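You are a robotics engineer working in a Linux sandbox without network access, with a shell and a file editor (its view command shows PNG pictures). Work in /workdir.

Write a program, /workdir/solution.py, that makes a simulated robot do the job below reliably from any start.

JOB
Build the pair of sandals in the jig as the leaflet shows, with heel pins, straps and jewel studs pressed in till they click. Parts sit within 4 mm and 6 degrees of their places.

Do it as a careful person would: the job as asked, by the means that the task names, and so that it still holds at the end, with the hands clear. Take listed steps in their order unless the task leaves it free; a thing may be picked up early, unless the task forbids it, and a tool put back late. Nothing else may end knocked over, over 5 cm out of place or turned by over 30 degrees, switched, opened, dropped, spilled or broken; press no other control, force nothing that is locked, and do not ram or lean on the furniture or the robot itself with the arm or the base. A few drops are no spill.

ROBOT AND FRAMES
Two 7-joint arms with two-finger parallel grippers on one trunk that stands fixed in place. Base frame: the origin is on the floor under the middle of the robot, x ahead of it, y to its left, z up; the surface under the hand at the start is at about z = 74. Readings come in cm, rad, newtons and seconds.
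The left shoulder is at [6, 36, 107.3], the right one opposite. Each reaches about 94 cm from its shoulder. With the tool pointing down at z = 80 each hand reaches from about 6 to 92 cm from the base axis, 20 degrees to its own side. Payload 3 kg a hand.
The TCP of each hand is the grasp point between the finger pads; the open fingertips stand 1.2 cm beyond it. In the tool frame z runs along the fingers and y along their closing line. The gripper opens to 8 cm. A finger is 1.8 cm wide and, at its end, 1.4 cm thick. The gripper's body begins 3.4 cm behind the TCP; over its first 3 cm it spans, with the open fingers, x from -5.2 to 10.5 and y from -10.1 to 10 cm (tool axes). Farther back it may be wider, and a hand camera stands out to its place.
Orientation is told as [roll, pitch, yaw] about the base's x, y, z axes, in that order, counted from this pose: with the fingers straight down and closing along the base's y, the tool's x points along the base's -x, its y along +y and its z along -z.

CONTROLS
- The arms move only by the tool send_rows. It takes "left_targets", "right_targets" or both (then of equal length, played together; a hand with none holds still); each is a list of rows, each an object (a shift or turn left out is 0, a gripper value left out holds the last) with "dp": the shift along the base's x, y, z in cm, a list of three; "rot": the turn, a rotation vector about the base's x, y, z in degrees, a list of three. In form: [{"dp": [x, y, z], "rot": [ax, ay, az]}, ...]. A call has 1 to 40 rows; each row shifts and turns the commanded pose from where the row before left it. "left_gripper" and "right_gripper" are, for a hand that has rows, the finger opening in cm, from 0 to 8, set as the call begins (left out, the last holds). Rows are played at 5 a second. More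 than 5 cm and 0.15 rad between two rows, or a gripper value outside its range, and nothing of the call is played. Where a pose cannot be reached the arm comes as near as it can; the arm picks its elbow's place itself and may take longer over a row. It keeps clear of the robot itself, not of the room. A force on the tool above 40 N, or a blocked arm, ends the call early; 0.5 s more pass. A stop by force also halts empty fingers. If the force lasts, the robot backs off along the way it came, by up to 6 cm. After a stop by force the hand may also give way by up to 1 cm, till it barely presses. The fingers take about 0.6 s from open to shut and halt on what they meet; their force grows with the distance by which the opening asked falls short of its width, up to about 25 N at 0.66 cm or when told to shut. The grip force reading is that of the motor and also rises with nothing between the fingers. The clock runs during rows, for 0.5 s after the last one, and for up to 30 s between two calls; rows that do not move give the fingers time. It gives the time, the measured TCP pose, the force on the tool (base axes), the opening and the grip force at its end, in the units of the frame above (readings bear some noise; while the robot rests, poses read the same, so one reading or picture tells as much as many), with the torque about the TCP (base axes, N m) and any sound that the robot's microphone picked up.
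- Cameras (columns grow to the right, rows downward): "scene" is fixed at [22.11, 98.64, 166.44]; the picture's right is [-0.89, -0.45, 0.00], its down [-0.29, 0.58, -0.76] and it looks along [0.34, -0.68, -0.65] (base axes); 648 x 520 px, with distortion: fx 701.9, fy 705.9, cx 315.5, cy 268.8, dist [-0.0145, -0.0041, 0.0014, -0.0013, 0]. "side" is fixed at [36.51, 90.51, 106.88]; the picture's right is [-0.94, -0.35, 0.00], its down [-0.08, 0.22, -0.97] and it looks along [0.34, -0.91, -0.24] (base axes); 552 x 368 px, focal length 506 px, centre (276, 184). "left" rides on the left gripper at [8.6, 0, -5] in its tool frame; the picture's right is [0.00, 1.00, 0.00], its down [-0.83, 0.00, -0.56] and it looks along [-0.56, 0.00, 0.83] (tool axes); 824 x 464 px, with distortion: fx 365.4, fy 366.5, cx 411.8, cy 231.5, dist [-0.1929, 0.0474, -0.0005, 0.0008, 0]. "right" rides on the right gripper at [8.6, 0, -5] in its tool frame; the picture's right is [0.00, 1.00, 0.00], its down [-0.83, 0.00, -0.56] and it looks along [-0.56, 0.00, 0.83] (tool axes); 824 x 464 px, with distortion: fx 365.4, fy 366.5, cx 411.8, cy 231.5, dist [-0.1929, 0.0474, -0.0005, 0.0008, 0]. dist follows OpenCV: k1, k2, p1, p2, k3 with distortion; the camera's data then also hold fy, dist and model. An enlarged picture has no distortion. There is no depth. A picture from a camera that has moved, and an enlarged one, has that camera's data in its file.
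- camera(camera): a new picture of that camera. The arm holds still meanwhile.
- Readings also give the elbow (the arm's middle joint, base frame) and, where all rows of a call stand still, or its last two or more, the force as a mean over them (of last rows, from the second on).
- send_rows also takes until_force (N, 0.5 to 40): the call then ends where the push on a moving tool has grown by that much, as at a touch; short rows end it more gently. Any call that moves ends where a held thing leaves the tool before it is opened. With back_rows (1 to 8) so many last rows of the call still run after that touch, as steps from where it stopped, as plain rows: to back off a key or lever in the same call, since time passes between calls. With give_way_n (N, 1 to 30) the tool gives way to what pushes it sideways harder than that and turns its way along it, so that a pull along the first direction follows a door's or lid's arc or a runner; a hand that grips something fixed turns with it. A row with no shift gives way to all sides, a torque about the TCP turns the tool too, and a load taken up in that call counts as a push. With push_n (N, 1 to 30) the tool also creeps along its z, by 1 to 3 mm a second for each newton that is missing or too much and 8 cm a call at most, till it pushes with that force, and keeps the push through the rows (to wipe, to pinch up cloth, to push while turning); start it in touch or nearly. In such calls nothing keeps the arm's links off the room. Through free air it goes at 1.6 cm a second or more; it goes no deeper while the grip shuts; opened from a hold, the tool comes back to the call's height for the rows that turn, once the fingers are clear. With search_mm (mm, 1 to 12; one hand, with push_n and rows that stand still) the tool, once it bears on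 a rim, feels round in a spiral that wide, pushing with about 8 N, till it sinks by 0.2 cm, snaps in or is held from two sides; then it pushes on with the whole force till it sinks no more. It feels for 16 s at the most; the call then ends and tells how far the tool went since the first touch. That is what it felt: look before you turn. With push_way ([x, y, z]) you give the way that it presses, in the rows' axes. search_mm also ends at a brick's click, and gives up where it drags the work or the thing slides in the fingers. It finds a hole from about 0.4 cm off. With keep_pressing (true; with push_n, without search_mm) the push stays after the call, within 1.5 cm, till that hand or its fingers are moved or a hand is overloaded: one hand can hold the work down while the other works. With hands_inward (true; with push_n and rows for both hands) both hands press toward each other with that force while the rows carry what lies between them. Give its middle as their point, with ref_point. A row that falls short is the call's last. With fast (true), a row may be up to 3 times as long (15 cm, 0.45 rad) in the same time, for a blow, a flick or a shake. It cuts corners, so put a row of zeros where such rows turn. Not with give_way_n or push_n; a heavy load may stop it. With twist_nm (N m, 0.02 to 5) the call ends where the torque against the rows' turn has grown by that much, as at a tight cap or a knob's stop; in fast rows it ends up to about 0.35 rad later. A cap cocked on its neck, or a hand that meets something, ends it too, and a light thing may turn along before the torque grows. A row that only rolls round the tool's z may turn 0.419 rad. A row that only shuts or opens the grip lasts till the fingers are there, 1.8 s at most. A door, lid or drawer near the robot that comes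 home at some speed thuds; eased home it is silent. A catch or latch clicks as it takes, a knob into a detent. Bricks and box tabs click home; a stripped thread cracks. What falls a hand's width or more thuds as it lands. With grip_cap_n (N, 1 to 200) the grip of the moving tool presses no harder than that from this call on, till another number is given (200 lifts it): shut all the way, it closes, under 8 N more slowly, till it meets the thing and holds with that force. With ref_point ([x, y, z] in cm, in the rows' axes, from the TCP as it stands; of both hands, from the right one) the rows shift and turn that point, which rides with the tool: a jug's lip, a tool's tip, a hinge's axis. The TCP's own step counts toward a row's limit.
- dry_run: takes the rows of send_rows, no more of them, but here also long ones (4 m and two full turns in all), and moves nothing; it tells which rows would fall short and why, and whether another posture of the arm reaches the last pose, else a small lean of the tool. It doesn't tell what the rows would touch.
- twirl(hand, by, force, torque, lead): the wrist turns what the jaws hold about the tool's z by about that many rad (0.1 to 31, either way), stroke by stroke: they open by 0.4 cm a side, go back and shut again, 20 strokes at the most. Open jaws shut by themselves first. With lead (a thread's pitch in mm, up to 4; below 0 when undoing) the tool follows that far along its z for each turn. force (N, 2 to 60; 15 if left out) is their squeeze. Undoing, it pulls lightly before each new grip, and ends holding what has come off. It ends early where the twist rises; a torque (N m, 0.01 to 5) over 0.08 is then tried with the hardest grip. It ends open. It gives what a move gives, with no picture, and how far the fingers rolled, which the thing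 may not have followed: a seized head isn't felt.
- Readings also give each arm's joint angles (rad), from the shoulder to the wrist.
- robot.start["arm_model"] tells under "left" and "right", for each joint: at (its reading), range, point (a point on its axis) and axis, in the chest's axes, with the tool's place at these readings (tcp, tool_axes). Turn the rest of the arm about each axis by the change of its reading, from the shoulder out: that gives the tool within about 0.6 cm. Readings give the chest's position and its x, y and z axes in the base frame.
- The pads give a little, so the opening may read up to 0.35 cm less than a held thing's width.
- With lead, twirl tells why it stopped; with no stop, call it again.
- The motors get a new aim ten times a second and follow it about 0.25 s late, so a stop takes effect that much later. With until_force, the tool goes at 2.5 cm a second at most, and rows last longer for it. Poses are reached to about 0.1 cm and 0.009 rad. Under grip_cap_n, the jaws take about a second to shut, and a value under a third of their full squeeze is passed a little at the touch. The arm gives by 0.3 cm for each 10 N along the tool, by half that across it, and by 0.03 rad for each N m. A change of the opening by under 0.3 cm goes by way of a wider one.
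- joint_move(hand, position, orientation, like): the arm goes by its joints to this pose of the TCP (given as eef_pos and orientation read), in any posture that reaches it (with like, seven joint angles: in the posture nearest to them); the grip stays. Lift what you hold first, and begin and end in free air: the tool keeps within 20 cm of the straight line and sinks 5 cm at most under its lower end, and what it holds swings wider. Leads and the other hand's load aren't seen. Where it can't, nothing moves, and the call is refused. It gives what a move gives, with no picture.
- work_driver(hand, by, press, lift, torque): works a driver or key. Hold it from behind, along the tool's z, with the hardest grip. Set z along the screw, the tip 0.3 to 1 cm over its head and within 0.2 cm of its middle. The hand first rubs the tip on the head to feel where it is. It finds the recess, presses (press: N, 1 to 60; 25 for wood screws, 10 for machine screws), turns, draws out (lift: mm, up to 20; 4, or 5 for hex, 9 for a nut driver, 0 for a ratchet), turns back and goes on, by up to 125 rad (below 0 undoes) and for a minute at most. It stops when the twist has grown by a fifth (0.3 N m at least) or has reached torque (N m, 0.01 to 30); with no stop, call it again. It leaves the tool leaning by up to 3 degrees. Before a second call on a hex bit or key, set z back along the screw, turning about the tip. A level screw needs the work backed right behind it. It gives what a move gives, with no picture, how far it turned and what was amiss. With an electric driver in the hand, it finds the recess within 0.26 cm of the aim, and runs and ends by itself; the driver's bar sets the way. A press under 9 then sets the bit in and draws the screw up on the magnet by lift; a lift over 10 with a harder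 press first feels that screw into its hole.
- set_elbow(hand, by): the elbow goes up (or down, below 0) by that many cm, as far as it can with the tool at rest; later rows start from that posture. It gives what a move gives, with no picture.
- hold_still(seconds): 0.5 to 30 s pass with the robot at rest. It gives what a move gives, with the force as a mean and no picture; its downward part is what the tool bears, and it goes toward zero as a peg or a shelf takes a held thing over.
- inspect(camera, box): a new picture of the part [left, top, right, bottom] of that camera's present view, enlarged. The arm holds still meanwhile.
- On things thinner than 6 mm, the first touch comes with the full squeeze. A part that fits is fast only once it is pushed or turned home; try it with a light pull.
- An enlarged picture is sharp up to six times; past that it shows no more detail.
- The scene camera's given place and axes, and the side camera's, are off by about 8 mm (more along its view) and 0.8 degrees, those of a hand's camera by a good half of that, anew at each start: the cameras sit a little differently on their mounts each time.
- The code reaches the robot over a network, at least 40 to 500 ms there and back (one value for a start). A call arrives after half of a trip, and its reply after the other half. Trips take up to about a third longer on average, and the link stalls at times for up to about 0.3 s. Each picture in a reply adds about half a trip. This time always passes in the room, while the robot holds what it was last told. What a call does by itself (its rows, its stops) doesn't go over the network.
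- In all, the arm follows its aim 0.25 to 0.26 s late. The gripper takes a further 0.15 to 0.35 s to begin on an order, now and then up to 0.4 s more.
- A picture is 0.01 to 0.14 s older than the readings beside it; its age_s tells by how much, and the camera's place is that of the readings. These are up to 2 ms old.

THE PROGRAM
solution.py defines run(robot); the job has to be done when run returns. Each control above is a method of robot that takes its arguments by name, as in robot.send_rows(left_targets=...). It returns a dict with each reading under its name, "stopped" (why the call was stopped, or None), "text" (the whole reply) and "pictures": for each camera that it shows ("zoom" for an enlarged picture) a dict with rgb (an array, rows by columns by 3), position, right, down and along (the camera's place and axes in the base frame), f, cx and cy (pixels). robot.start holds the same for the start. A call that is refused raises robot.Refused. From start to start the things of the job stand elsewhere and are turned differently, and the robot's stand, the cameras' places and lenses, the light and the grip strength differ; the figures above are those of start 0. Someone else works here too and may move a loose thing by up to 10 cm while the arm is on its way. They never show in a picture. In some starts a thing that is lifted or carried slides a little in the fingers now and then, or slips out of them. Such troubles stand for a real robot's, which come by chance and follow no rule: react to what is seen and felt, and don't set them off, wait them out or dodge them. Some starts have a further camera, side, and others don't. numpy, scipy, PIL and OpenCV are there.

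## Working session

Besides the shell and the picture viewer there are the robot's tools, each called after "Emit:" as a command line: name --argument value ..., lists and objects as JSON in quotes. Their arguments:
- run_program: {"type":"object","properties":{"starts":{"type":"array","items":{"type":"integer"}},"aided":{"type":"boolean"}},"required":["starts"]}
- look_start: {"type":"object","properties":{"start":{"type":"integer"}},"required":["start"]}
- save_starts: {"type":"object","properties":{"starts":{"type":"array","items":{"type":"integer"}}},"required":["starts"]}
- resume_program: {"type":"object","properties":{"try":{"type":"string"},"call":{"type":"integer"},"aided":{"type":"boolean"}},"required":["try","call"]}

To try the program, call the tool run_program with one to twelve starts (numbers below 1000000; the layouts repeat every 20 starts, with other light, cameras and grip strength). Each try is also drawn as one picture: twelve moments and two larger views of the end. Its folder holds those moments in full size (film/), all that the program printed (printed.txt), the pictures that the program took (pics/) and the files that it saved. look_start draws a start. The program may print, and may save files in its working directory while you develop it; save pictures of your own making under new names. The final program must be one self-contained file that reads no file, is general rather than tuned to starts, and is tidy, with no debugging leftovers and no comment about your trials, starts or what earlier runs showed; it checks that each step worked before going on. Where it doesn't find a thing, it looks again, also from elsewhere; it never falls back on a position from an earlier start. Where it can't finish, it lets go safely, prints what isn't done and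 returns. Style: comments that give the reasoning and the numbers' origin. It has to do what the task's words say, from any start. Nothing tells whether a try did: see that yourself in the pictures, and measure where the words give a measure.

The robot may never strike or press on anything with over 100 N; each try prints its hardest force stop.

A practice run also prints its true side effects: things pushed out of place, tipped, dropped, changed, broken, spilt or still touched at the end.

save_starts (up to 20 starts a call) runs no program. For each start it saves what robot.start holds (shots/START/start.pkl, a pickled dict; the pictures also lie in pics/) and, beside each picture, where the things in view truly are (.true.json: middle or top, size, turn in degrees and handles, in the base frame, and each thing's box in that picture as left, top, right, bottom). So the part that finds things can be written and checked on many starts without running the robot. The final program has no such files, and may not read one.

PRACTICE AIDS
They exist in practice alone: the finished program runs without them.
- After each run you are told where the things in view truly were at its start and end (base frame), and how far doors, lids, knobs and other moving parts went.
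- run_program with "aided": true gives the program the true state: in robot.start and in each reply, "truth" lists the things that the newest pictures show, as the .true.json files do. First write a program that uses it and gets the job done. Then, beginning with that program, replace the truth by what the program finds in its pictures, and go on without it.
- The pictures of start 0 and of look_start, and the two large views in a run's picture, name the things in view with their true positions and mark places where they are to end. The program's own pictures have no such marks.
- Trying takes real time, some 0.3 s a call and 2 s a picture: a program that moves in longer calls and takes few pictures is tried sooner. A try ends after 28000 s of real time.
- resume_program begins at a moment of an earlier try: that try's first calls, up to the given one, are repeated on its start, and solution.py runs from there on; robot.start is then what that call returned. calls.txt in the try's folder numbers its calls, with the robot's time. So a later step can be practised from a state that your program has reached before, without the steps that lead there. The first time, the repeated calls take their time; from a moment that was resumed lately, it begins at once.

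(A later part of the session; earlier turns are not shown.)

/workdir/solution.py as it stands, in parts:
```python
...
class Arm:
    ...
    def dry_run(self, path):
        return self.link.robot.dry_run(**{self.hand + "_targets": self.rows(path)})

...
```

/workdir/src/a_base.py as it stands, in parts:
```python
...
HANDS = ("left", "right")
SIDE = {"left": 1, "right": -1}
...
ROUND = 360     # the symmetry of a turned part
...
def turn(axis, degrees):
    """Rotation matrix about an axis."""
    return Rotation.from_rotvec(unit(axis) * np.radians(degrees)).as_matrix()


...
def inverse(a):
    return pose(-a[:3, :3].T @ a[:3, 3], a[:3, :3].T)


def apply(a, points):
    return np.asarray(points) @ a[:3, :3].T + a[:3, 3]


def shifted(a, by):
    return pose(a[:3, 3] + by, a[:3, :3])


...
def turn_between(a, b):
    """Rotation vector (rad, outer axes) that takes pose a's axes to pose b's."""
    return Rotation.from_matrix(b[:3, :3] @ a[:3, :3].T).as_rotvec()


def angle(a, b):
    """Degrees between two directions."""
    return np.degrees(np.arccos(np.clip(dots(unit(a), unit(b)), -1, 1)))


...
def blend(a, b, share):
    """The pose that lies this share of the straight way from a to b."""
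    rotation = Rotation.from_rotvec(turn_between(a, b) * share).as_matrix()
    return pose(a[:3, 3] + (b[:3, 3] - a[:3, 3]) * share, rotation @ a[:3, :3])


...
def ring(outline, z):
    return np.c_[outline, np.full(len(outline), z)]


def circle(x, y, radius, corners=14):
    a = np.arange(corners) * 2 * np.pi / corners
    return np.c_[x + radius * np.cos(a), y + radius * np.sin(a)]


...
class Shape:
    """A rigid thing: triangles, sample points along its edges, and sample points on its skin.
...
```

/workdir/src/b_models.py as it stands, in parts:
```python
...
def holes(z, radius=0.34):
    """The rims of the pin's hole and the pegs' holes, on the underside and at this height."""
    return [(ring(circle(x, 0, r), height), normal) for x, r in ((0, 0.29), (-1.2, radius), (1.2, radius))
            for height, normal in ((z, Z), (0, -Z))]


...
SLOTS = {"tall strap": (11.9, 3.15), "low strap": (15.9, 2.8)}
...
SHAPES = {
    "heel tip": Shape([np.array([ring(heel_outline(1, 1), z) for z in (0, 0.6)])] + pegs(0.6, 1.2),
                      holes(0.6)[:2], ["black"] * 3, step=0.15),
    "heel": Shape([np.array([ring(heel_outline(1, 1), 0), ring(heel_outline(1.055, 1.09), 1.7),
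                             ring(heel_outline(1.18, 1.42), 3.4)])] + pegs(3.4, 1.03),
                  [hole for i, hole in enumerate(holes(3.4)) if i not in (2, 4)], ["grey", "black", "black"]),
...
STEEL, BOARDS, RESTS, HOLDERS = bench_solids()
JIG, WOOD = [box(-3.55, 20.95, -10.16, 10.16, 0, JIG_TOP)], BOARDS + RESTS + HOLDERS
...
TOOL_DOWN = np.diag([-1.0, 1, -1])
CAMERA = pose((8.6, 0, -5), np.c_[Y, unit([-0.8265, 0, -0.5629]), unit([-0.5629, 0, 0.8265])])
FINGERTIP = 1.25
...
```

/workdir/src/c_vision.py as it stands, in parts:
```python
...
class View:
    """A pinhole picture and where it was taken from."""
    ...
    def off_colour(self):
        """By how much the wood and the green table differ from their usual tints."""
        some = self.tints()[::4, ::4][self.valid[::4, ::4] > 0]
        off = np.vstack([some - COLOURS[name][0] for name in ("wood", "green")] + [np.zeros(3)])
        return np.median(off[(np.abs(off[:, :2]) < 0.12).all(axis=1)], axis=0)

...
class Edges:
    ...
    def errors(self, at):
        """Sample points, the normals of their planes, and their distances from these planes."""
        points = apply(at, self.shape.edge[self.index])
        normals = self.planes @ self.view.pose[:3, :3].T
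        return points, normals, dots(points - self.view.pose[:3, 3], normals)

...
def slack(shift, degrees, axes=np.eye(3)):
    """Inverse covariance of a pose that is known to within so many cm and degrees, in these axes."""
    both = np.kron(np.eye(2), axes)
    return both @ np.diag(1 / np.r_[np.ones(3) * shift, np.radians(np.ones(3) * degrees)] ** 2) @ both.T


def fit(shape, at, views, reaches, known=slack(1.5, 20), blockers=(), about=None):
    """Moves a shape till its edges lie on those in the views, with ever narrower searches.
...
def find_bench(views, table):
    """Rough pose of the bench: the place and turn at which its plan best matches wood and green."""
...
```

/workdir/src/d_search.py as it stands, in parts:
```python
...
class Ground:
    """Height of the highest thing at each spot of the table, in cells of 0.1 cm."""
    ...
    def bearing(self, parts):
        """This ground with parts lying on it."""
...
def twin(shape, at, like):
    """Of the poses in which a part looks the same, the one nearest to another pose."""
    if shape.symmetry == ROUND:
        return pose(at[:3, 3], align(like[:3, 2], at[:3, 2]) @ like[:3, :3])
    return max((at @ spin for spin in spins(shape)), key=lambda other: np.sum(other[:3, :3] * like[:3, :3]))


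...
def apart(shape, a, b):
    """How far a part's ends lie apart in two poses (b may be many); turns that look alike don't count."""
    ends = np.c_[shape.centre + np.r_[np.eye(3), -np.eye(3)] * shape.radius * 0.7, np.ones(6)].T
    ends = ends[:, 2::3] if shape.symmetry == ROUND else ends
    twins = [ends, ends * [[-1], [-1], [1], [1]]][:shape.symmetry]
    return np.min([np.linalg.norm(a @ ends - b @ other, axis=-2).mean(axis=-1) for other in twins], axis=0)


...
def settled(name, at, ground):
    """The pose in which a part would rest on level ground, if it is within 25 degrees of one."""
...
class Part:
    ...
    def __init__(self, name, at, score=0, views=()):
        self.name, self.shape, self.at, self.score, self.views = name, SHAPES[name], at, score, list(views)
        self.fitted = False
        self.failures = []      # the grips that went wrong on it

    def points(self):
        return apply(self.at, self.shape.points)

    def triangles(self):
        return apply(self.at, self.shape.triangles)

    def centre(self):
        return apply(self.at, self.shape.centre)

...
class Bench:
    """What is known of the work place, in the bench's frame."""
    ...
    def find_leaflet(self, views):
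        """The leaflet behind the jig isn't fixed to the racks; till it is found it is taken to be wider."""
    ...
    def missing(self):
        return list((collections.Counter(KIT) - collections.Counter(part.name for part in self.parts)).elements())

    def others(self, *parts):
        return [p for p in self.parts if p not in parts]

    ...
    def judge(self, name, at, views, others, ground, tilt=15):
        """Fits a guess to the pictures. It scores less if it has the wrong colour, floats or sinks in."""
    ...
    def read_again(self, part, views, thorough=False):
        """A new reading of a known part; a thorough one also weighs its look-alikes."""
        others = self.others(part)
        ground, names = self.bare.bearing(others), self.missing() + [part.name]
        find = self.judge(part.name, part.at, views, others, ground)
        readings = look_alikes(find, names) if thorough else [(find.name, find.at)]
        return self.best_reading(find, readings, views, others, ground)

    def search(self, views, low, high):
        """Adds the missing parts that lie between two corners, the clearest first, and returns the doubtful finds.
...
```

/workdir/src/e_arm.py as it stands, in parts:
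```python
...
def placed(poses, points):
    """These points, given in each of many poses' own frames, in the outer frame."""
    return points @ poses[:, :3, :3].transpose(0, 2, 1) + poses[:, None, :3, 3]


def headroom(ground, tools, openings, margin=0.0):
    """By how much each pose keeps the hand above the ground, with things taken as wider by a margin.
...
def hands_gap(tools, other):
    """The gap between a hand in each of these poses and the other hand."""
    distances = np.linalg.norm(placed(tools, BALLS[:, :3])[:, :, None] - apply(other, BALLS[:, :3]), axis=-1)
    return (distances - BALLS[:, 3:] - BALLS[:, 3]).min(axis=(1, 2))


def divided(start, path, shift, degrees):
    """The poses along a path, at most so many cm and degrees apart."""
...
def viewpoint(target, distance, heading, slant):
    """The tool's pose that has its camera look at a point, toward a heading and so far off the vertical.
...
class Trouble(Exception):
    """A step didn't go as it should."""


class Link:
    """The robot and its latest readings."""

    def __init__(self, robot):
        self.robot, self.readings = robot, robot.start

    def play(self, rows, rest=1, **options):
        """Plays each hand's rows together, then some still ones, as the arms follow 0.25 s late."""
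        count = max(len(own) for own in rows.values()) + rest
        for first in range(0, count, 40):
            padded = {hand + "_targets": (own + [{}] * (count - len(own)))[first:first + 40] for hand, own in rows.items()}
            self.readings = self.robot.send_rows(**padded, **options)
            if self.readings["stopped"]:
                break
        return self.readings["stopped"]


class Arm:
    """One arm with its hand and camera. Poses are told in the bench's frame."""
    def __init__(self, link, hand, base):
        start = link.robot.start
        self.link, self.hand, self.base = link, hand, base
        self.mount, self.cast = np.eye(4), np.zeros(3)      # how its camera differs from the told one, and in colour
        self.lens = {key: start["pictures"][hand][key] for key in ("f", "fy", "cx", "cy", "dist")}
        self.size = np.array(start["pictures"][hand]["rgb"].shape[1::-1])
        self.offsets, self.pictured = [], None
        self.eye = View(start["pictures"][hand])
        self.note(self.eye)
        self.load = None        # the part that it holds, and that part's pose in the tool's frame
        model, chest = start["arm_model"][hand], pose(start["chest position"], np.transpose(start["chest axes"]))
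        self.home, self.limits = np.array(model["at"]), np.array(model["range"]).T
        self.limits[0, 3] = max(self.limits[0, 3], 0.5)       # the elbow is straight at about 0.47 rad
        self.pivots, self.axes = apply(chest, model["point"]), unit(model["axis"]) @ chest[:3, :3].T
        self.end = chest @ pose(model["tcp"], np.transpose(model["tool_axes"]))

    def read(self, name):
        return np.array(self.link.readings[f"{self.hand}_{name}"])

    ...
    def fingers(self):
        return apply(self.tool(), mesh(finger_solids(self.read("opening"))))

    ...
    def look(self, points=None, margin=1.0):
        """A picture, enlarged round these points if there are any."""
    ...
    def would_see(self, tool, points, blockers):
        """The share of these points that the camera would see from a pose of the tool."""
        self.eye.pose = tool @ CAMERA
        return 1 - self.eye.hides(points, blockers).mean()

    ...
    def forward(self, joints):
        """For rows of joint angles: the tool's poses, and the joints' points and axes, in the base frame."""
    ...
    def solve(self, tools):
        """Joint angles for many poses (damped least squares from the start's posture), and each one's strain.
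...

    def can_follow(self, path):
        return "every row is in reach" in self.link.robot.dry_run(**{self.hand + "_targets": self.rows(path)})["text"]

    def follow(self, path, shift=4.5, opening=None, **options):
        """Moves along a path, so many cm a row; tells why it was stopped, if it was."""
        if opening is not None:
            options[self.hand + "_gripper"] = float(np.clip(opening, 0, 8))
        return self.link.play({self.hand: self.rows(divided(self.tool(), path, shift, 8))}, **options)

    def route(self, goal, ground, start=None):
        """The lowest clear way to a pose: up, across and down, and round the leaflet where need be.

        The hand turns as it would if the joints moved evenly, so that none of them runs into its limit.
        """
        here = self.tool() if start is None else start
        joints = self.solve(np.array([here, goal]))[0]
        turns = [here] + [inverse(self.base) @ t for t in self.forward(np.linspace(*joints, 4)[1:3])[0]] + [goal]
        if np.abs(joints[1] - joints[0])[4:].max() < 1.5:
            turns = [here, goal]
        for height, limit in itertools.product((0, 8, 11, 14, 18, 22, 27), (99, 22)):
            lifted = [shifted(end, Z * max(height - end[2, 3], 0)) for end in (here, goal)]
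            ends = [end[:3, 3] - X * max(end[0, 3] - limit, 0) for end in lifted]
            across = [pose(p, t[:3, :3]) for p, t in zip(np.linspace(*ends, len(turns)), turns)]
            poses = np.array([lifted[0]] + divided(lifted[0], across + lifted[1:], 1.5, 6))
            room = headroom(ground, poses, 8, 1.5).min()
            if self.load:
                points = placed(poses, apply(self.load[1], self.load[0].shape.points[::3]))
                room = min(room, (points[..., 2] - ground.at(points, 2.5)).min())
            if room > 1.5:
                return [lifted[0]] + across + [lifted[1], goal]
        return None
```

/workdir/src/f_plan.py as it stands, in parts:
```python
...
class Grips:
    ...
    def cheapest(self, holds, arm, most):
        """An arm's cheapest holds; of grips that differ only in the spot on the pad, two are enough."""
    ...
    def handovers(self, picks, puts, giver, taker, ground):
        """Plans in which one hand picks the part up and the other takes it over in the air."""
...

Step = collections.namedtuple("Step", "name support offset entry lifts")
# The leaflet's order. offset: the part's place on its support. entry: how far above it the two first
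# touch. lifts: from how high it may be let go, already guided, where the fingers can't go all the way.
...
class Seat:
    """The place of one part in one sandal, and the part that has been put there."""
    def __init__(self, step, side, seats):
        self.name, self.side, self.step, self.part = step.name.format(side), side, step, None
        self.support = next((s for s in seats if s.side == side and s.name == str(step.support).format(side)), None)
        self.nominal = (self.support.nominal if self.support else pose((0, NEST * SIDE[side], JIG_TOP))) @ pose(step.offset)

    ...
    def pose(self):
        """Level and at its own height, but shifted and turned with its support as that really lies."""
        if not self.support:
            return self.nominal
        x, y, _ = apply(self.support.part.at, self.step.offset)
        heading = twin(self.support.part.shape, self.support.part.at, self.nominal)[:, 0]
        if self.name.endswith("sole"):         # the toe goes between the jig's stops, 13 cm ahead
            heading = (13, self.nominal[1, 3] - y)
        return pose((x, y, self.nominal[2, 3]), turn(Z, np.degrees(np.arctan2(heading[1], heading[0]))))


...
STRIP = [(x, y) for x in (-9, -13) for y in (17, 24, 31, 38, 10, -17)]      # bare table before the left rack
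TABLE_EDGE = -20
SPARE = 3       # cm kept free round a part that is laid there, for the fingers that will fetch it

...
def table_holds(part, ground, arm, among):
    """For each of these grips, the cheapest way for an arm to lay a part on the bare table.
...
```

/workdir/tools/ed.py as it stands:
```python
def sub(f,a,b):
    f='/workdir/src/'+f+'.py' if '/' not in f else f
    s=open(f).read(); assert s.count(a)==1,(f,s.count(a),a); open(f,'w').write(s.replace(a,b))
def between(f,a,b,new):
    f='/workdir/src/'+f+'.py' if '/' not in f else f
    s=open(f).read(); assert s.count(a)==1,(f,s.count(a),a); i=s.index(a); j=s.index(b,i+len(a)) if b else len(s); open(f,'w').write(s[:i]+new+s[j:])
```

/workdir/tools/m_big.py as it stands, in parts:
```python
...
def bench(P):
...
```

```bash
cd /workdir && rm -f src/g_job.py && cd tools && python - <<'E'
from ed import *
between('e_arm','    def can_follow(self, path):',None,'''    def can_follow(self, path):
        return "every row is in reach" in self.link.robot.dry_run(**{self.hand + "_targets": self.rows(path)})["text"]

    def follow(self, path, shift=4.5, opening=None, **options):
        """Moves along a path, so many cm a row; tells why it was stopped, if it was."""
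        if opening is not None:
            options[self.hand + "_gripper"] = float(np.clip(opening, 0, 8))
        stopped = self.link.play({self.hand: self.rows(divided(self.tool(), path, shift, 8))}, **options)
        if self.load and self.read("opening") < self.load.width / 2 - 0.1:
            raise Dropped(self)
        return stopped

    def move(self, path, shift=4.5, opening=None, **options):
        """The same through free air, where the hand has to arrive."""
        stopped = self.follow(path, shift, opening, **options)
        if stopped or self.misses(path[-1]) > 0.6:
            raise Trouble(f"the {self.hand} hand didn't arrive ({stopped or 'out of reach'})")

    def misses(self, goal):
        """How far the hand is from a pose; a turn counts by its effect 8 cm away."""
        here = self.tool()
        return max(np.linalg.norm((goal - here)[:3, 3]), 8 * np.linalg.norm(turn_between(here, goal)))

    def settle(self, goal):
        """Takes out what a move leaves of an error, up to 0.1 cm and 0.009 rad."""
        for _ in range(2):
            if self.misses(goal) > 0.06:
                self.follow([goal])

    def route(self, goal, ground, other=None, start=None):
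        """The lowest clear way to a pose: up, across and down, and round the leaflet or the other hand.

        The hand turns as it would if the joints moved evenly, so that none of them runs into its limit.
        """
        here = self.tool() if start is None else start
        joints = self.solve(np.array([here, goal]))[0]
        turns = [here] + [inverse(self.base) @ t for t in self.forward(np.linspace(*joints, 4)[1:3])[0]] + [goal]
        if np.abs(joints[1] - joints[0])[4:].max() < 1.5:
            turns = [here, goal]
        for height, limit in itertools.product((0, 8, 11, 14, 18, 22, 27), (99, 22)):
            lifted = [shifted(end, Z * max(height - end[2, 3], 0)) for end in (here, goal)]
            ends = [end[:3, 3] - X * max(end[0, 3] - limit, 0) for end in lifted]
            across = [pose(p, t[:3, :3]) for p, t in zip(np.linspace(*ends, len(turns)), turns)]
            poses = np.array([lifted[0]] + divided(lifted[0], across + lifted[1:], 1.5, 6))
            room = min(headroom(ground, poses, opening, 1.2).min() for opening in (2, 8))
            if self.load:
                points = placed(poses, apply(self.load.at, self.load.part.shape.points[::3]))
                room = min(room, (points[..., 2] - ground.at(points, 2.5)).min())
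            if room > 1.2 and (other is None or hands_gap(np.r_[poses, [goal]], other).min() > 1.5):
                return [lifted[0]] + across + [lifted[1], goal]
        return None
''')
sub('e_arm','''    """A step didn't go as it should."""
''','''    """A step didn't go as it should."""


class Dropped(Trouble):
    def __init__(self, arm):
        super().__init__(f"the {arm.load.part.name} slipped out of the {arm.hand} hand")
        self.arm = arm


# What a hand holds: the part, its pose in the tool's frame, the number of the grip and the width between the pads.
Load = collections.namedtuple("Load", "part at number width")
''')
sub('e_arm','''        self.load = None        # the part that it holds, and that part's pose in the tool's frame
''','''        self.load = None
''')
sub('d_search','''        self.fitted = False
''','''        self.fitted = self.examined = False
        self.laid = 0           # how often it has been laid aside
''')
sub('d_search','''    def points(self):
''','''    def adopt(self, reading):
        self.name, self.shape, self.at, self.score, self.views = reading.name, reading.shape, reading.at, reading.score, reading.views

    def points(self):
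''')
E
cat > /workdir/src/g_cell.py <<'E'


# ---------------------------------------------------------------- getting about and looking

# Where the left camera looks for an overview (x, y, heading, slant); the right one mirrors it. Every spot
# that a hand can reach is seen from the front and from a side, with about 13 pixels to a cm.
SURVEY = np.array([(-3, 14, 0, 15), (-3, 38, 0, 15), (15, 38, 0, 18), (12, 14, 0, 18), (24, 14, 0, 25), (33, 31, 0, 33),
                   (30, 27, -70, 30), (10, 4, -90, 30), (6, 32, -90, 24), (6, 36, 90, 24), (32, 33, 60, 30)])
AREA = np.array([(-20, -48), (47, 48)])


class Cell:
    """The two arms at the bench: how they get about, and how they find the parts."""

    def __init__(self, robot):
        pictures = robot.start["pictures"]
        base, _ = find_bench([View(pictures[name]) for name in ("left", "right", "scene")], 74)
        self.link, self.bench = Link(robot), Bench()
        self.arms = [Arm(self.link, hand, base) for hand in HANDS]
        self.surveys = 0
        self.lost = []      # spots near which a part has gone missing

    def other(self, arm):
        return self.arms[arm is self.arms[0]]

    def resting(self, *without):
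        return self.bench.others(*without, *(arm.load.part for arm in self.arms if arm.load))

    def loose(self):
        return [part for part in self.resting() if not part.fitted]

    def ground(self, *without):
        return self.bench.bare.bearing(self.resting(*without))

    def go(self, arm, goal, opening=None):
        """Takes a hand to a pose; the other one makes room first if it is idle and in the way."""
        other, ground = self.other(arm), self.ground()
        crossing = SIDE[arm.hand] * (goal[1, 3] - other.tool()[1, 3]) < 0
        path = arm.route(goal, ground, other.tool())
        if (crossing or not path) and not other.load:
            self.park(other)
            path = arm.route(goal, ground, other.tool())
        if not path:
            raise Trouble(f"there is no clear way for the {arm.hand} hand")
        arm.move(path, opening=opening)

    def park(self, arm):
        """Out to the side, before the shoulder and well above the table."""
        goal = pose(apply(inverse(arm.base), (44, 44 * SIDE[arm.hand], 98)), TOOL_DOWN)
        if arm.misses(goal) > 1:
            arm.move(arm.route(goal, self.ground()) or [shifted(arm.tool(), 10 * Z), goal])

    def rise(self, arm, back=0.0):
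        """Takes an empty hand back along its fingers, then up till they can open or shut freely."""
        away, ground = arm.tool() @ pose(-back * Z), self.ground()
        room = min(headroom(ground, away[None], opening, 0.3)[0] for opening in (0, 3, 6, 8))
        arm.move([away, shifted(away, Z * np.clip(1.5 - room, 1.5 * bool(back), 12))], 1.2)

    def survey(self):
        """Both hands take pictures of the whole bench at once; each survey does so from other stops."""
        views, ground = [], self.ground()
        for arm in self.arms * (self.surveys > 0):
            self.park(arm)
        for x, y, heading, slant in SURVEY + np.array([(0, 0, 0, 0), (-4, 4, 25, 5), (3, 2, -25, -4)])[self.surveys % 3]:
            rows = {}
            for arm in self.arms:
                goal = viewpoint(np.array([x, y * SIDE[arm.hand], 0]), 28.5, heading * SIDE[arm.hand], slant)
                path = np.isfinite(arm.solve(goal[None])[1][0]) and arm.route(goal, ground)
                if path:
                    rows[arm.hand] = arm.rows(divided(arm.tool(), path, 4.5, 8))
            if rows:
                self.link.play(rows, rest=2, **{hand + "_gripper": 8 for hand in rows})
                views += [arm.look() for arm in self.arms if arm.hand in rows]
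        self.surveys += 1
        return views

    def calibrate(self, views):
        """Ties each arm's readings and camera to the bench; each arm has its own small errors."""
        for arm in self.arms:
            own = [view for view in views if view.hand == arm.hand]
            arm.base, arm.mount, score = calibrate(own, arm.base, arm.mount, (1.6, 1.2, 0.8, 0.5, 0.3, 0.2, 0.12))
            if score < 0.5:
                raise Trouble("the jig and the racks aren't where they seemed to be")
            arm.cast = np.median([view.off_colour() for view in own], axis=0)
            for view in own:
                view.pose, view.cast = inverse(arm.base) @ view.pose, arm.cast
        self.bench.find_leaflet(views)

    def take_vantage(self, arm, points, blockers, eyes, distances, slants):
        """Takes a camera to where it sees most of some points, and from another side than these eyes do."""
        target, other, ground = (points.min(axis=0) + points.max(axis=0)) / 2, self.other(arm), self.ground()
        points = points[::max(1, len(points) // 60)]
        spots = np.array(list(itertools.product(distances, range(-160, 181, 20), slants)))
        tools = np.array([viewpoint(target, *spot) for spot in spots])
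        joints, strain = arm.solve(tools)
        free = (headroom(ground, tools, 8, 1.5) > 1.5) & (strain < 1.5) & ((hands_gap(tools, other.tool()) > 2.5) | (not other.load))
        if free.any():
            cost = 0.2 * strain + 0.06 * np.abs(joints - arm.read("joint angles")).max(axis=1) + 0.3 * spots[:, 0] / distances[0]
            tools, cost, blockers = tools[free], cost[free], np.concatenate(blockers)
            seen = np.array([arm.would_see(tool, points, blockers) for tool in tools])
            sights = target - (tools @ CAMERA)[:, :3, 3]
            fresh = np.min([np.full(len(tools), 60.0)] + [angle(sights, target - eye) for eye in eyes], axis=0)
            for tool in tools[np.argsort(cost - seen / max(seen.max(), 0.01) * np.sin(np.radians(fresh)))[:6]]:
                if arm.route(tool, ground, other.tool() if other.load else None):
                    return self.go(arm, tool, 8)
        raise Trouble(f"the {arm.hand} camera can't get a view")

    def look_round(self, points, count, margin, without=(), views=()):
        """Adds enlarged pictures of some points from so many new sides."""
        middle, views = points.mean(axis=0), list(views)
        arm = min(self.arms, key=lambda a: np.linalg.norm(a.tool()[:2, 3] - middle[:2]) - 2 * SIDE[a.hand] * apply(a.base, middle)[1])
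        distance = max(17, 1.7 * np.linalg.norm(points - middle, axis=1).max())
        for _ in range(count):
            self.take_vantage(arm, points + 0.1 * Z, self.bench.blockers(self.resting(*without), middle),
                              [view.pose[:3, 3] for view in views], (distance, distance + 8), (15, 30, 45))
            views.append(arm.look(points, margin))
        return views

    def examine(self, part):
        """Reads a part anew from close by. If it isn't there, it counts as missing."""
        views = self.look_round(part.points(), 2, 2.5, [part])
        reading = self.bench.read_again(part, views, thorough=True)
        if reading.score < CLEAR:
            views = self.look_round(part.points(), 1, 3.5, [part], views)
            reading = self.bench.read_again(part, views, thorough=True)
        if reading.score > SEEN:
            part.adopt(reading)
            part.examined = True
            return
        self.bench.parts.remove(part)
        self.bench.phantoms.append(part)
        if not self.search_close(views, part.centre()):
            self.lost.append(part.centre())

    def search_close(self, views, spot):
        """Searches close pictures for the missing parts, and tells whether they showed any."""
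        count = len(self.bench.parts)
        reach = 5 + max(SHAPES[name].radius for name in self.bench.missing())
        self.bench.search(views, spot[:2] - reach, spot[:2] + reach)
        for part in self.bench.parts[count:]:
            part.examined = True
        return len(self.bench.parts) > count

    def take_stock(self, views, low, high):
        """Strikes out the loose parts that these pictures don't bear out, then finds the missing ones.

        Whatever is unclear gets a look from close by.
        """
        for part in self.loose():
            if (low < part.centre()[:2]).all() and (part.centre()[:2] < high).all():
                reading = self.bench.judge(part.name, part.at, views, self.resting(part), self.ground(part))
                if len(reading.views) > 1 and (reading.score < 0.4 or apart(part.shape, part.at, reading.at) > 0.8):
                    self.bench.parts.remove(part)
        doubts, visited = self.bench.search(views, low, high), []
        for part in self.loose():
            if part.score < CLEAR and not part.examined:
                self.examine(part)
        for doubt in doubts:
            fresh = all(np.linalg.norm(doubt.centre() - spot) > 4 for spot in visited)
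            if doubt.name in self.bench.missing() and fresh and len(visited) < 4 and doubt.score > 0.15:
                visited.append(doubt.centre())
                self.search_close(self.look_round(doubt.points(), 3, 3.5), doubt.centre())

    def find_lost(self):
        """Someone may have moved a part by up to 10 cm, and one that falls rolls about as far."""
        while self.lost:
            spot = self.lost.pop()
            if self.bench.missing():
                around = np.r_[ring(circle(*spot[:2], 12, 12), 0), ring(circle(*spot[:2], 6, 6), 0)]
                around[:, 2] = np.minimum(self.bench.bare.at(around, 0), 6) + 0.5
                reach = 13 + max(SHAPES[name].radius for name in self.bench.missing())
                self.take_stock(self.look_round(around, 4, 3), spot[:2] - reach, spot[:2] + reach)
E
cat > /workdir/src/h_work.py <<'E'


# ---------------------------------------------------------------- handling a part

JIG_SHAPE = Shape(JIG + STEEL, step=0.15)
TOUCH = 5       # N; well over the force reading's noise of about 1 N, and too little to do harm
HOVER = 1.6     # cm between a part and its support while the two are measured


class Worker(Cell):
    """Picks parts up, passes them on, lays them aside, seats them and presses them home."""

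    def pick(self, part, hold):
        arm = hold.arm
        self.go(arm, shifted(hold.tool @ pose(-RUN_IN * Z), 3 * Z), hold.opening)
        tool = self.confirm(part, arm) @ hold.tool
        self.close_on(part, hold, tool)
        arm.load = Load(part, inverse(arm.tool()) @ part.at, hold.number, hold.width)
        if arm.follow([shifted(arm.tool(), 2.2 * Z)], 0.5, until_force=15) and arm.tool()[2, 3] < tool[2, 3] + 1.5:
            self.let_go(arm, hold.opening)
            raise Trouble(f"the {part.name} is caught on something")
        if self.measure_load(arm, [arm.look(apply(arm.tool() @ arm.load.at, part.shape.hull))]) < 0.35:
            arm.follow([tool], 0.4, until_force=TOUCH)
            self.let_go(arm, hold.opening)
            raise Trouble(f"the {part.name} isn't in the hand as it should be")

    def confirm(self, part, arm):
        """Checks from just above it that a part still lies as it did; returns the small shift in its reading."""
        view = arm.look(apply(part.at, part.shape.hull))
        blockers = self.bench.blockers(self.resting(part), part.centre())
        _, score, visible = fit(part.shape, part.at, [view], NARROWING[2:], slack(0.08, 1.5), blockers)
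        reading = self.bench.read_again(part, part.views[:3] + [view])
        new = twin(part.shape, reading.at, part.at)
        if (score < 0.45 and visible > 0.2) or apart(part.shape, part.at, new) > 0.4:
            part.score, part.examined = 0, False
            raise Trouble(f"the {part.name} doesn't lie as it did")
        change, part.at = new @ inverse(part.at), new
        return change

    def close_on(self, part, hold, tool):
        """Brings the open fingers round a part and shuts them. They may touch what it lies on."""
        arm = hold.arm
        arm.move([tool @ pose(-RUN_IN * Z)], 1.5)
        if arm.follow([tool], 0.45, until_force=TOUCH):
            short = apply(inverse(arm.tool()), tool[:3, 3])[2]
            if short > 0.4:
                self.rise(arm, RUN_IN - short)
                raise Trouble(f"the fingers met something on their way to the {part.name}")
            tool = tool @ pose(-(max(short, 0) + 0.04) * Z)
        arm.settle(tool)
        arm.follow([], opening=0, rest=3)
        if not hold.width - 0.45 < arm.read("opening") < hold.width + 0.3:
            arm.follow([], opening=max(hold.opening, arm.read("opening") + 0.5), rest=3)
            self.rise(arm, RUN_IN)
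            raise Trouble(f"the fingers didn't close on the {part.name} as they should")

    def let_go(self, arm, opening):
        """Opens the fingers and takes them away; the part stays where the hand had it."""
        part = arm.load.part
        part.at, part.score, part.examined, arm.load = arm.tool() @ arm.load.at, 0, False, None
        arm.follow([], opening=max(opening, arm.read("opening") + 0.5), rest=3)
        self.rise(arm, RUN_IN)

    def measure_load(self, arm, views):
        """Finds how a part really sits in the hand, and tells how much of its outline bears that out.

        If it isn't as expected it has slid along the pads or turned about the closing line.
        """
        part, tool = arm.load.part, arm.tool()
        blockers = self.bench.blockers(self.resting(), tool[:3, 3]) + [a.triangles() for a in self.arms]
        slips = [pose()] + [pose(rotation=turn(Y, degrees)) for degrees in (7, -7, 15, -15, 30, -30)]
        slips += [pose(shift) for shift in (0.8 * Z, 0.8 * X, -0.8 * X, -0.8 * Z)]
        best = None
        for slip in slips:
            found = fit(part.shape, tool @ slip @ arm.load.at, views, NARROWING[1:], slack((0.4, 0.15, 0.4), (4, 10, 4), tool[:3, :3]),
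                        blockers, tool[:3, 3])
            if best is None or found[1] > best[1] + 0.05:
                best = found
            if best[1] > SEEN:
                break
        if best[1] > 0.35:
            part.at = twin(part.shape, best[0], tool @ arm.load.at)
            arm.load = arm.load._replace(at=inverse(tool) @ part.at)
        return best[1]

    def lay_down(self, hold):
        """Lowers the held part till it touches the table, and lets go."""
        arm, part = hold.arm, hold.arm.load.part
        down = shifted(hold.tool, -Z * apply(hold.tool @ arm.load.at, part.shape.hull)[:, 2].min())
        down = shifted(down, Z * max(-headroom(self.ground(), down[None], hold.opening)[0], 0))
        self.go(arm, shifted(down, 2 * Z))
        arm.follow([down], 0.3, until_force=3)
        self.let_go(arm, hold.opening)
        level = settled(part.name, part.at, self.ground(part))
        part.at, part.laid = part.at if level is None else level, part.laid + 1

    def pass_on(self, plan):
        """One hand holds the part out, and the other takes it."""
        giver, taker, part = plan.pick.arm, plan.put.arm, plan.pick.arm.load.part
        out, take = plan.meeting @ plan.pick.grip, plan.meeting @ plan.put.grip
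        self.park(taker)
        self.go(giver, out)
        self.approach(taker, take @ pose(-6 * Z), plan.put.opening)
        hull = apply(giver.tool() @ giver.load.at, part.shape.hull)
        if self.measure_load(giver, [arm.look(hull) for arm in self.arms]) < 0.4:
            taker.move([take @ pose(-14 * Z)])
            raise Trouble(f"the {part.name} isn't in the hand as it should be")
        self.close_on(part, plan.put, twin(part.shape, part.at, plan.meeting) @ plan.put.grip)
        taker.load, giver.load = Load(part, inverse(taker.tool()) @ part.at, plan.put.number, plan.put.width), None
        giver.follow([], opening=plan.pick.width + 2 * GAP, rest=3)
        giver.move([giver.tool() @ pose(-3 * Z)], 1)
        giver.move([giver.tool() @ pose(-9 * Z)])
        self.park(giver)
        if self.measure_load(taker, [taker.look(apply(part.at, part.shape.hull))]) < 0.35:
            raise Trouble(f"the {part.name} isn't in the hand as it should be")

    def approach(self, arm, goal, opening):
        """Goes to a pose close to the other hand, the last stretch along the fingers."""
        path = arm.route(goal @ pose(-9 * Z), self.ground(), self.other(arm).tool())
        if not path:
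            raise Trouble(f"there is no clear way for the {arm.hand} hand")
        arm.move(path + [goal], opening=opening)

    def aim(self, seat, hold, height):
        """The tool's pose that has the held part so high over its seat."""
        load = hold.arm.load
        return shifted(twin(load.part.shape, seat.pose(), hold.tool @ load.at), height * Z) @ inverse(load.at)

    def measure_both(self, seat, arm):
        """Measures a part and its support in the same two pictures, so that the cameras' errors cancel."""
        part, support = arm.load.part, seat.support.part if seat.support else None
        part.at = arm.tool() @ arm.load.at
        focus = np.r_[apply(part.at, part.shape.hull), self.surroundings(seat)]
        views = [a.look(focus, 0.7) for a in self.arms]
        if self.measure_load(arm, views) < 0.4:
            raise Trouble(f"the {part.name} isn't in the hand as it should be")
        blockers = self.bench.blockers(self.resting(support), seat.nominal[:3, 3]) + [a.triangles() for a in self.arms]
        blockers.append(part.triangles())
        if support:
            at, score, _ = fit(support.shape, support.at, views, NARROWING[2:], slack(0.12, (0.3, 0.3, 1.5)), blockers,
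                               seat.nominal[:3, 3])
            if score < 0.35:
                raise Trouble(f"the {seat.support} doesn't lie as it did")
            support.at = at
        else:
            seat.jig = fit(JIG_SHAPE, pose(), views, NARROWING[3:], slack(0.06, 0.05), blockers[1:], seat.nominal[:3, 3])[0]
        return views

    def surroundings(self, seat):
        """The support's edges within 5 cm of a seat."""
        edges = apply(seat.support.part.at, seat.support.part.shape.edge) if seat.support else JIG_SHAPE.edge
        return edges[np.linalg.norm(edges - seat.nominal[:3, 3], axis=1) < 5]

    def insert(self, seat, hold):
        """Lines the held part up over its seat and lowers it in; the other hand's camera watches from the side."""
        arm, part, step = hold.arm, hold.arm.load.part, seat.step
        self.go(arm, self.aim(seat, hold, step.entry + HOVER))
        part.at = arm.tool() @ arm.load.at
        wanted = np.r_[apply(part.at, part.shape.edge[::1 + len(part.shape.edge) // 300]), self.surroundings(seat)[::2] + 0.05 * Z]
        blockers = self.bench.blockers(self.resting(), part.centre()) + [arm.triangles()]
        self.take_vantage(self.other(arm), wanted, blockers, [(arm.tool() @ CAMERA)[:3, 3]], (32, 40), (45, 57, 68))
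        for _ in range(4):
            self.measure_both(seat, arm)
            above = self.aim(seat, hold, step.entry + HOVER)
            if arm.misses(above) > 0.5:
                arm.move([above], 1)
                continue
            ground, width = self.ground(), arm.load.width
            room = min(headroom(ground, self.aim(seat, hold, 0)[None], opening)[0] for opening in (width, hold.opening))
            lift = max(step.lifts[0], -room - 0.04)
            if lift > step.lifts[-1] + 0.12:
                raise Trouble(f"the fingers would be in the way of the {part.name}")
            ready = self.aim(seat, hold, step.entry + 0.3)
            arm.move([ready], 0.8)
            arm.settle(ready)
            arm.follow([self.aim(seat, hold, lift - 0.04)], max(0.12, step.entry / 12), until_force=TOUCH)
            height = (arm.tool() @ arm.load.at)[2, 3] - seat.nominal[2, 3]
            if height < max(lift + 0.15, step.entry - step.guide):
                return self.let_go(arm, hold.opening)
            arm.move([self.aim(seat, hold, step.entry + HOVER)], 0.6)
        raise Trouble(f"the {part.name} won't go in")

    def inspect_seat(self, seat, part):
        """Where a part is after it was let go, as both cameras see it: how far beside its seat, and how far above."""
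        views = [arm.look(apply(part.at, part.shape.hull), 1.5) for arm in self.arms]
        blockers = self.bench.blockers(self.resting(part), part.centre()) + [arm.triangles() for arm in self.arms]
        place = twin(part.shape, seat.pose(), part.at)
        at, score, _ = max((fit(part.shape, start, views, NARROWING[1:], slack(0.3, 3), blockers)
                            for start in (place, blend(place, part.at, 0.5), part.at)), key=lambda found: found[1])
        if score < 0.45:
            raise Trouble(f"the {part.name} isn't in its place")
        part.at, part.views = twin(part.shape, at, place), views
        moved = apply(part.at, part.shape.hull) - apply(place, part.shape.hull)
        if part.shape.symmetry == ROUND:
            moved = apply(part.at, part.shape.hull) - apply(twin(part.shape, place, part.at), part.shape.hull)
        return np.linalg.norm(moved[:, :2], axis=1).max(), moved[:, 2].max()

    def press(self, arm, part, force):
        """Presses on a part's top with the shut fingers, and tells whether it clicked."""
        top = apply(part.at, (0, 0, SHAPES[part.name].skin[np.hypot(*part.shape.skin[:, :2].T) < 1.2, 2].max()))
        tools = np.array([pose(top + FINGERTIP * Z, turn(Z, heading) @ TOOL_DOWN) for heading in range(-165, 181, 15)])
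        joints, strain = arm.solve(tools)
        cost = strain + 0.3 * np.abs(joints - arm.read("joint angles")).max(axis=1)
        cost += 10 * (headroom(self.ground(part), pose(-0.5 * Z) @ tools, 0, 0.3) < 0) + 10 * (hands_gap(tools, self.other(arm).tool()) < 1)
        tool = tools[cost.argmin()]
        arm.move([shifted(tool, Z * max(arm.tool()[2, 3] - tool[2, 3], 2)), shifted(tool, 0.6 * Z)], 2, opening=0, rest=3)
        self.link.heard = ""
        arm.follow([shifted(tool, -Z * (0.3 + (part.at[2, 3] - self.home_height)))], 0.3, until_force=TOUCH)
        arm.follow([], rest=12, push_n=force)
        arm.move([shifted(arm.tool(), 4 * Z)], 1.5)
        arm.follow([], opening=8)
        return "click" in self.link.heard
E
cat > /workdir/src/i_job.py <<'E'


# ---------------------------------------------------------------- the order of the work

def on_jig(part):
    """Whether a part lies on the jig, or so near that it would be in the way of the fingers."""
    x, y, _ = part.points().T
    return ((x > -5) & (x < 22) & (np.abs(y) < 11)).any()


class Job(Worker):
    """Fills the seats in the leaflet's order, and makes good what goes wrong on the way."""

    def __init__(self, robot):
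        super().__init__(robot)
        self.seats = []
        for step, side in itertools.product(STEPS, HANDS):
            self.seats.append(Seat(step, side, self.seats))

    def begin(self):
        views = self.survey()
        self.calibrate(views)
        self.take_stock(views, *AREA)

    def work(self):
        """Makes one move after another; after a setback it first finds out how things stand."""
        setbacks = 0
        while setbacks < 20:
            try:
                self.put_right()
                seat = next((seat for seat in self.seats if not seat.part), None)
                if seat is None:
                    return
                self.advance(seat)
            except (Trouble, self.link.robot.Refused) as trouble:
                print("Setback:", trouble)
                setbacks += 1
                if isinstance(trouble, Dropped):
                    self.bench.parts.remove(trouble.arm.load.part)
                    self.lost.append(trouble.arm.tool()[:3, 3])
                    trouble.arm.load = None
                for arm in self.arms:
                    self.shaken.append(arm)

    def put_right(self):
        """Frees the hands, and looks at whatever may no longer be where it was."""
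        for arm in self.arms:
            if arm.load:
                holds = table_holds(arm.load.part, self.ground(), arm, np.array([arm.load.number]))
                self.lay_down(min(holds.values(), key=lambda hold: hold.cost))
        for part in self.loose():
            if part.score < CLEAR and not part.examined:
                self.examine(part)
        self.find_lost()

    def advance(self, seat):
        """One move toward filling a seat."""
        parts = [part for part in self.loose() if part.name == seat.name]
        if not parts:
            self.bench.phantoms.clear()
            self.take_stock(self.survey(), *AREA)
            if seat.name not in [part.name for part in self.loose()]:
                raise Trouble(f"no {seat.name} is to be seen")
            return
        part = max(parts, key=lambda p: 100 * on_jig(p) + SIDE[seat.side] * p.centre()[1])
        in_the_way = [other for other in self.loose() if other is not part and on_jig(other)]
        if in_the_way:
            self.move_part(max(in_the_way, key=lambda p: p.points()[:, 2].max()))
        else:
            self.move_part(part, seat)

    def move_part(self, part, seat=None, waiting=()):
        """Takes a part to its seat, or aside if there is none; or first takes away a part that is in its way."""
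        if not part.examined and part.name in ("shank", "stud"):     # the overview shows too little of them
            return self.examine(part)
        neighbours = sorted((p for p in self.loose() if p is not part and p not in waiting),
                            key=lambda p: cKDTree(p.points()).query(part.points()[::5])[0].min())[:4]
        for other in neighbours:
            points = part.points()
            if (BARE_TABLE.bearing([other]).at(points, 0) > points[:, 2] + 0.5).mean() > 0.02:
                return self.move_part(other, None, (*waiting, part))
        for plan, goal in self.plans(part, seat)[:5]:
            if self.within_reach(plan):
                return self.carry_out(part, plan, goal)
        for without in [[other] for other in neighbours] + [neighbours]:
            if without and self.plans(part, seat, without):
                return self.move_part(without[0], None, (*waiting, part))
        raise Trouble(f"the hands can't get at the {part.name}")

    def plans(self, part, seat, without=()):
        """The ways to move a part, best first, each with the seat at which it ends, if it does."""
        grips, ground = grips_of(part.name), self.ground(part, *without)
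        picks = grips.holds(part.at, ground, self.arms)
        for key, hold in picks.items():
            repeats = sum(np.abs(hold.grip - grip).max() < 0.5 for grip in part.failures)
            picks[key] = hold._replace(cost=hold.cost + 0.7 * repeats)
        plans = []
        if seat:
            puts = grips.holds(seat.pose(), ground, self.arms, seat.step.lifts, upright=3)
            plans = [(plan.cost, plan, seat) for plan in grips.plans(picks, puts)]
            if not puts:
                return []
        if min([plan[0] for plan in plans], default=np.inf) > 4:
            for arm in self.arms:
                among = np.array([hold.number for hold in grips.cheapest(picks, arm, 50)], int)
                aside = table_holds(part, self.ground(*without), arm, among) if len(among) else {}
                plans += [(plan.cost + 3 + 3 * part.laid, plan, None) for plan in grips.plans(picks, aside)]
                if seat and len(among):
                    plans += [(plan.cost + 2.5, plan, seat) for plan in grips.handovers(picks, puts, arm, self.other(arm), ground)]
        kept = []
        for _, plan, goal in sorted(plans, key=lambda plan: plan[0]):
            if all(plan.pick.arm is not k.pick.arm or np.linalg.norm(turn_between(plan.pick.tool, k.pick.tool)) > 0.2 for k, _ in kept):
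                kept.append((plan, goal))
        return kept[:8]

    def within_reach(self, plan):
        """Asks the robot whether the arm can follow the whole way; its own choice of posture decides that."""
        arm, ground = plan.pick.arm, self.ground()
        end = plan.put.tool if plan.meeting is None else plan.meeting @ plan.pick.grip
        there, onward = arm.route(plan.pick.tool, ground), arm.route(end, ground, start=plan.pick.tool)
        return bool(there and onward) and arm.can_follow(there + onward)

    def carry_out(self, part, plan, seat):
        part.failures.append(plan.pick.grip)
        try:
            self.pick(part, plan.pick)
        except Trouble:
            part.score, part.examined = 0, False
            raise
        if plan.meeting is not None:
            self.pass_on(plan)
        if seat:
            self.insert(seat, plan.put)
            self.finish(seat, part, plan.put.arm)
        else:
            self.lay_down(plan.put)
        part.failures.pop()

    def finish(self, seat, part, arm):
        """Checks a part that has been put in, and presses it home if it is one that clicks."""
        beside, above = self.inspect_seat(seat, part)
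        self.home_height = seat.nominal[2, 3]
        if beside > 0.35:
            raise Trouble(f"the {part.name} lies beside its place")
        if seat.name in SNAPS:
            clicked = self.press(arm, part, 28)
            beside, above = self.inspect_seat(seat, part)
        elif above > 0.15:
            self.press(arm, part, 8)
            beside, above = self.inspect_seat(seat, part)
        if beside > 0.35 or above > 0.2:
            raise Trouble(f"the {part.name} isn't down in its place")
        seat.part, part.fitted = part, True
        print("Done:", seat)


def run(robot):
    job = Job(robot)
    job.begin()
    job.work()
    for arm in job.arms:
        job.park(arm)
E
cd /workdir/tools && python - <<'E'
from ed import *
sub('f_plan','"name support offset entry lifts"','"name support offset entry guide lifts"')
between('f_plan','# The leaflet\'s order.','SNAPS =','''# The leaflet's order. offset: the part's place on its support. entry: how far above it the two first touch.
# guide: how much deeper it has to go to be surely in its holes. lifts: from how high it may be let go, where the
# fingers can't go all the way.
STEPS = [
    Step("heel tip", None, (0, 0, 0), 0.3, 0.2, (0, 0.1, 0.18)),
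    Step("heel", "heel tip", (0, 0, 0.6), 1.2, 0.9, (0,)),
    Step("{} sole", "heel", (0, 0, 3.4), 1.03, 0.7, (0, 0.2)),
    Step("shank", "{} sole", (0, 0, 0.4), 0.63, 0.3, (0.2, 0.3, 0.4)),
    Step("{} footbed", "{} sole", (0, 0, 0.6), 0.45, 0.25, (0, 0.1, 0.2)),
    Step("pin", "{} footbed", (0, 0, 0.5), 4.73, 2.0, (0, 0.5, 1, 2, 2.8)),
    Step("tall strap", "{} footbed", (SLOTS["tall strap"][0], 0, -3.5), 0.92, 0.4, (0, 0.2)),
    Step("low strap", "{} footbed", (SLOTS["low strap"][0], 0, -3.5), 0.92, 0.4, (0, 0.2)),
    Step("stud", "tall strap", (0, 0, 4.6), 0.58, 0.2, (0, 0.1)),
]
''')
sub('f_plan','''        self.support = next(''','''        self.jig = pose()       # how the nest looks shifted from close by
        self.support = next(''')
sub('f_plan','''            return self.nominal
''','''            return self.jig @ self.nominal
''')
sub('f_plan','''TABLE_EDGE = -20
''','''BARE_TABLE, TABLE_EDGE = Ground([]), -20
''')
sub('i_job','''                for arm in self.arms:
                    self.shaken.append(arm)
''','')
sub('e_arm','''        self.robot, self.readings = robot, robot.start
''','''        self.robot, self.readings, self.heard = robot, robot.start, ""
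''')
sub('e_arm','''**padded, **options)
''','''**padded, **options)
            self.heard += self.readings["text"]
''')
E
cat /tmp/det_?.txt
```

```text
0 71s leaf -0.0 | stud 0.62 d0.1 t0/0
1 65s leaf 2.2
10 62s leaf 0.0 | stud 0.72 d0.1 t10/0
11 69s leaf 0.0 | stud 0.64 d0.1 t0/0 || MISS shank x1 (0.56 d7.1 [ 24. -24.]) (0.36 d0.1 [ 31. -25.]) (0.33 d2.0 [ 29. -25.])
```

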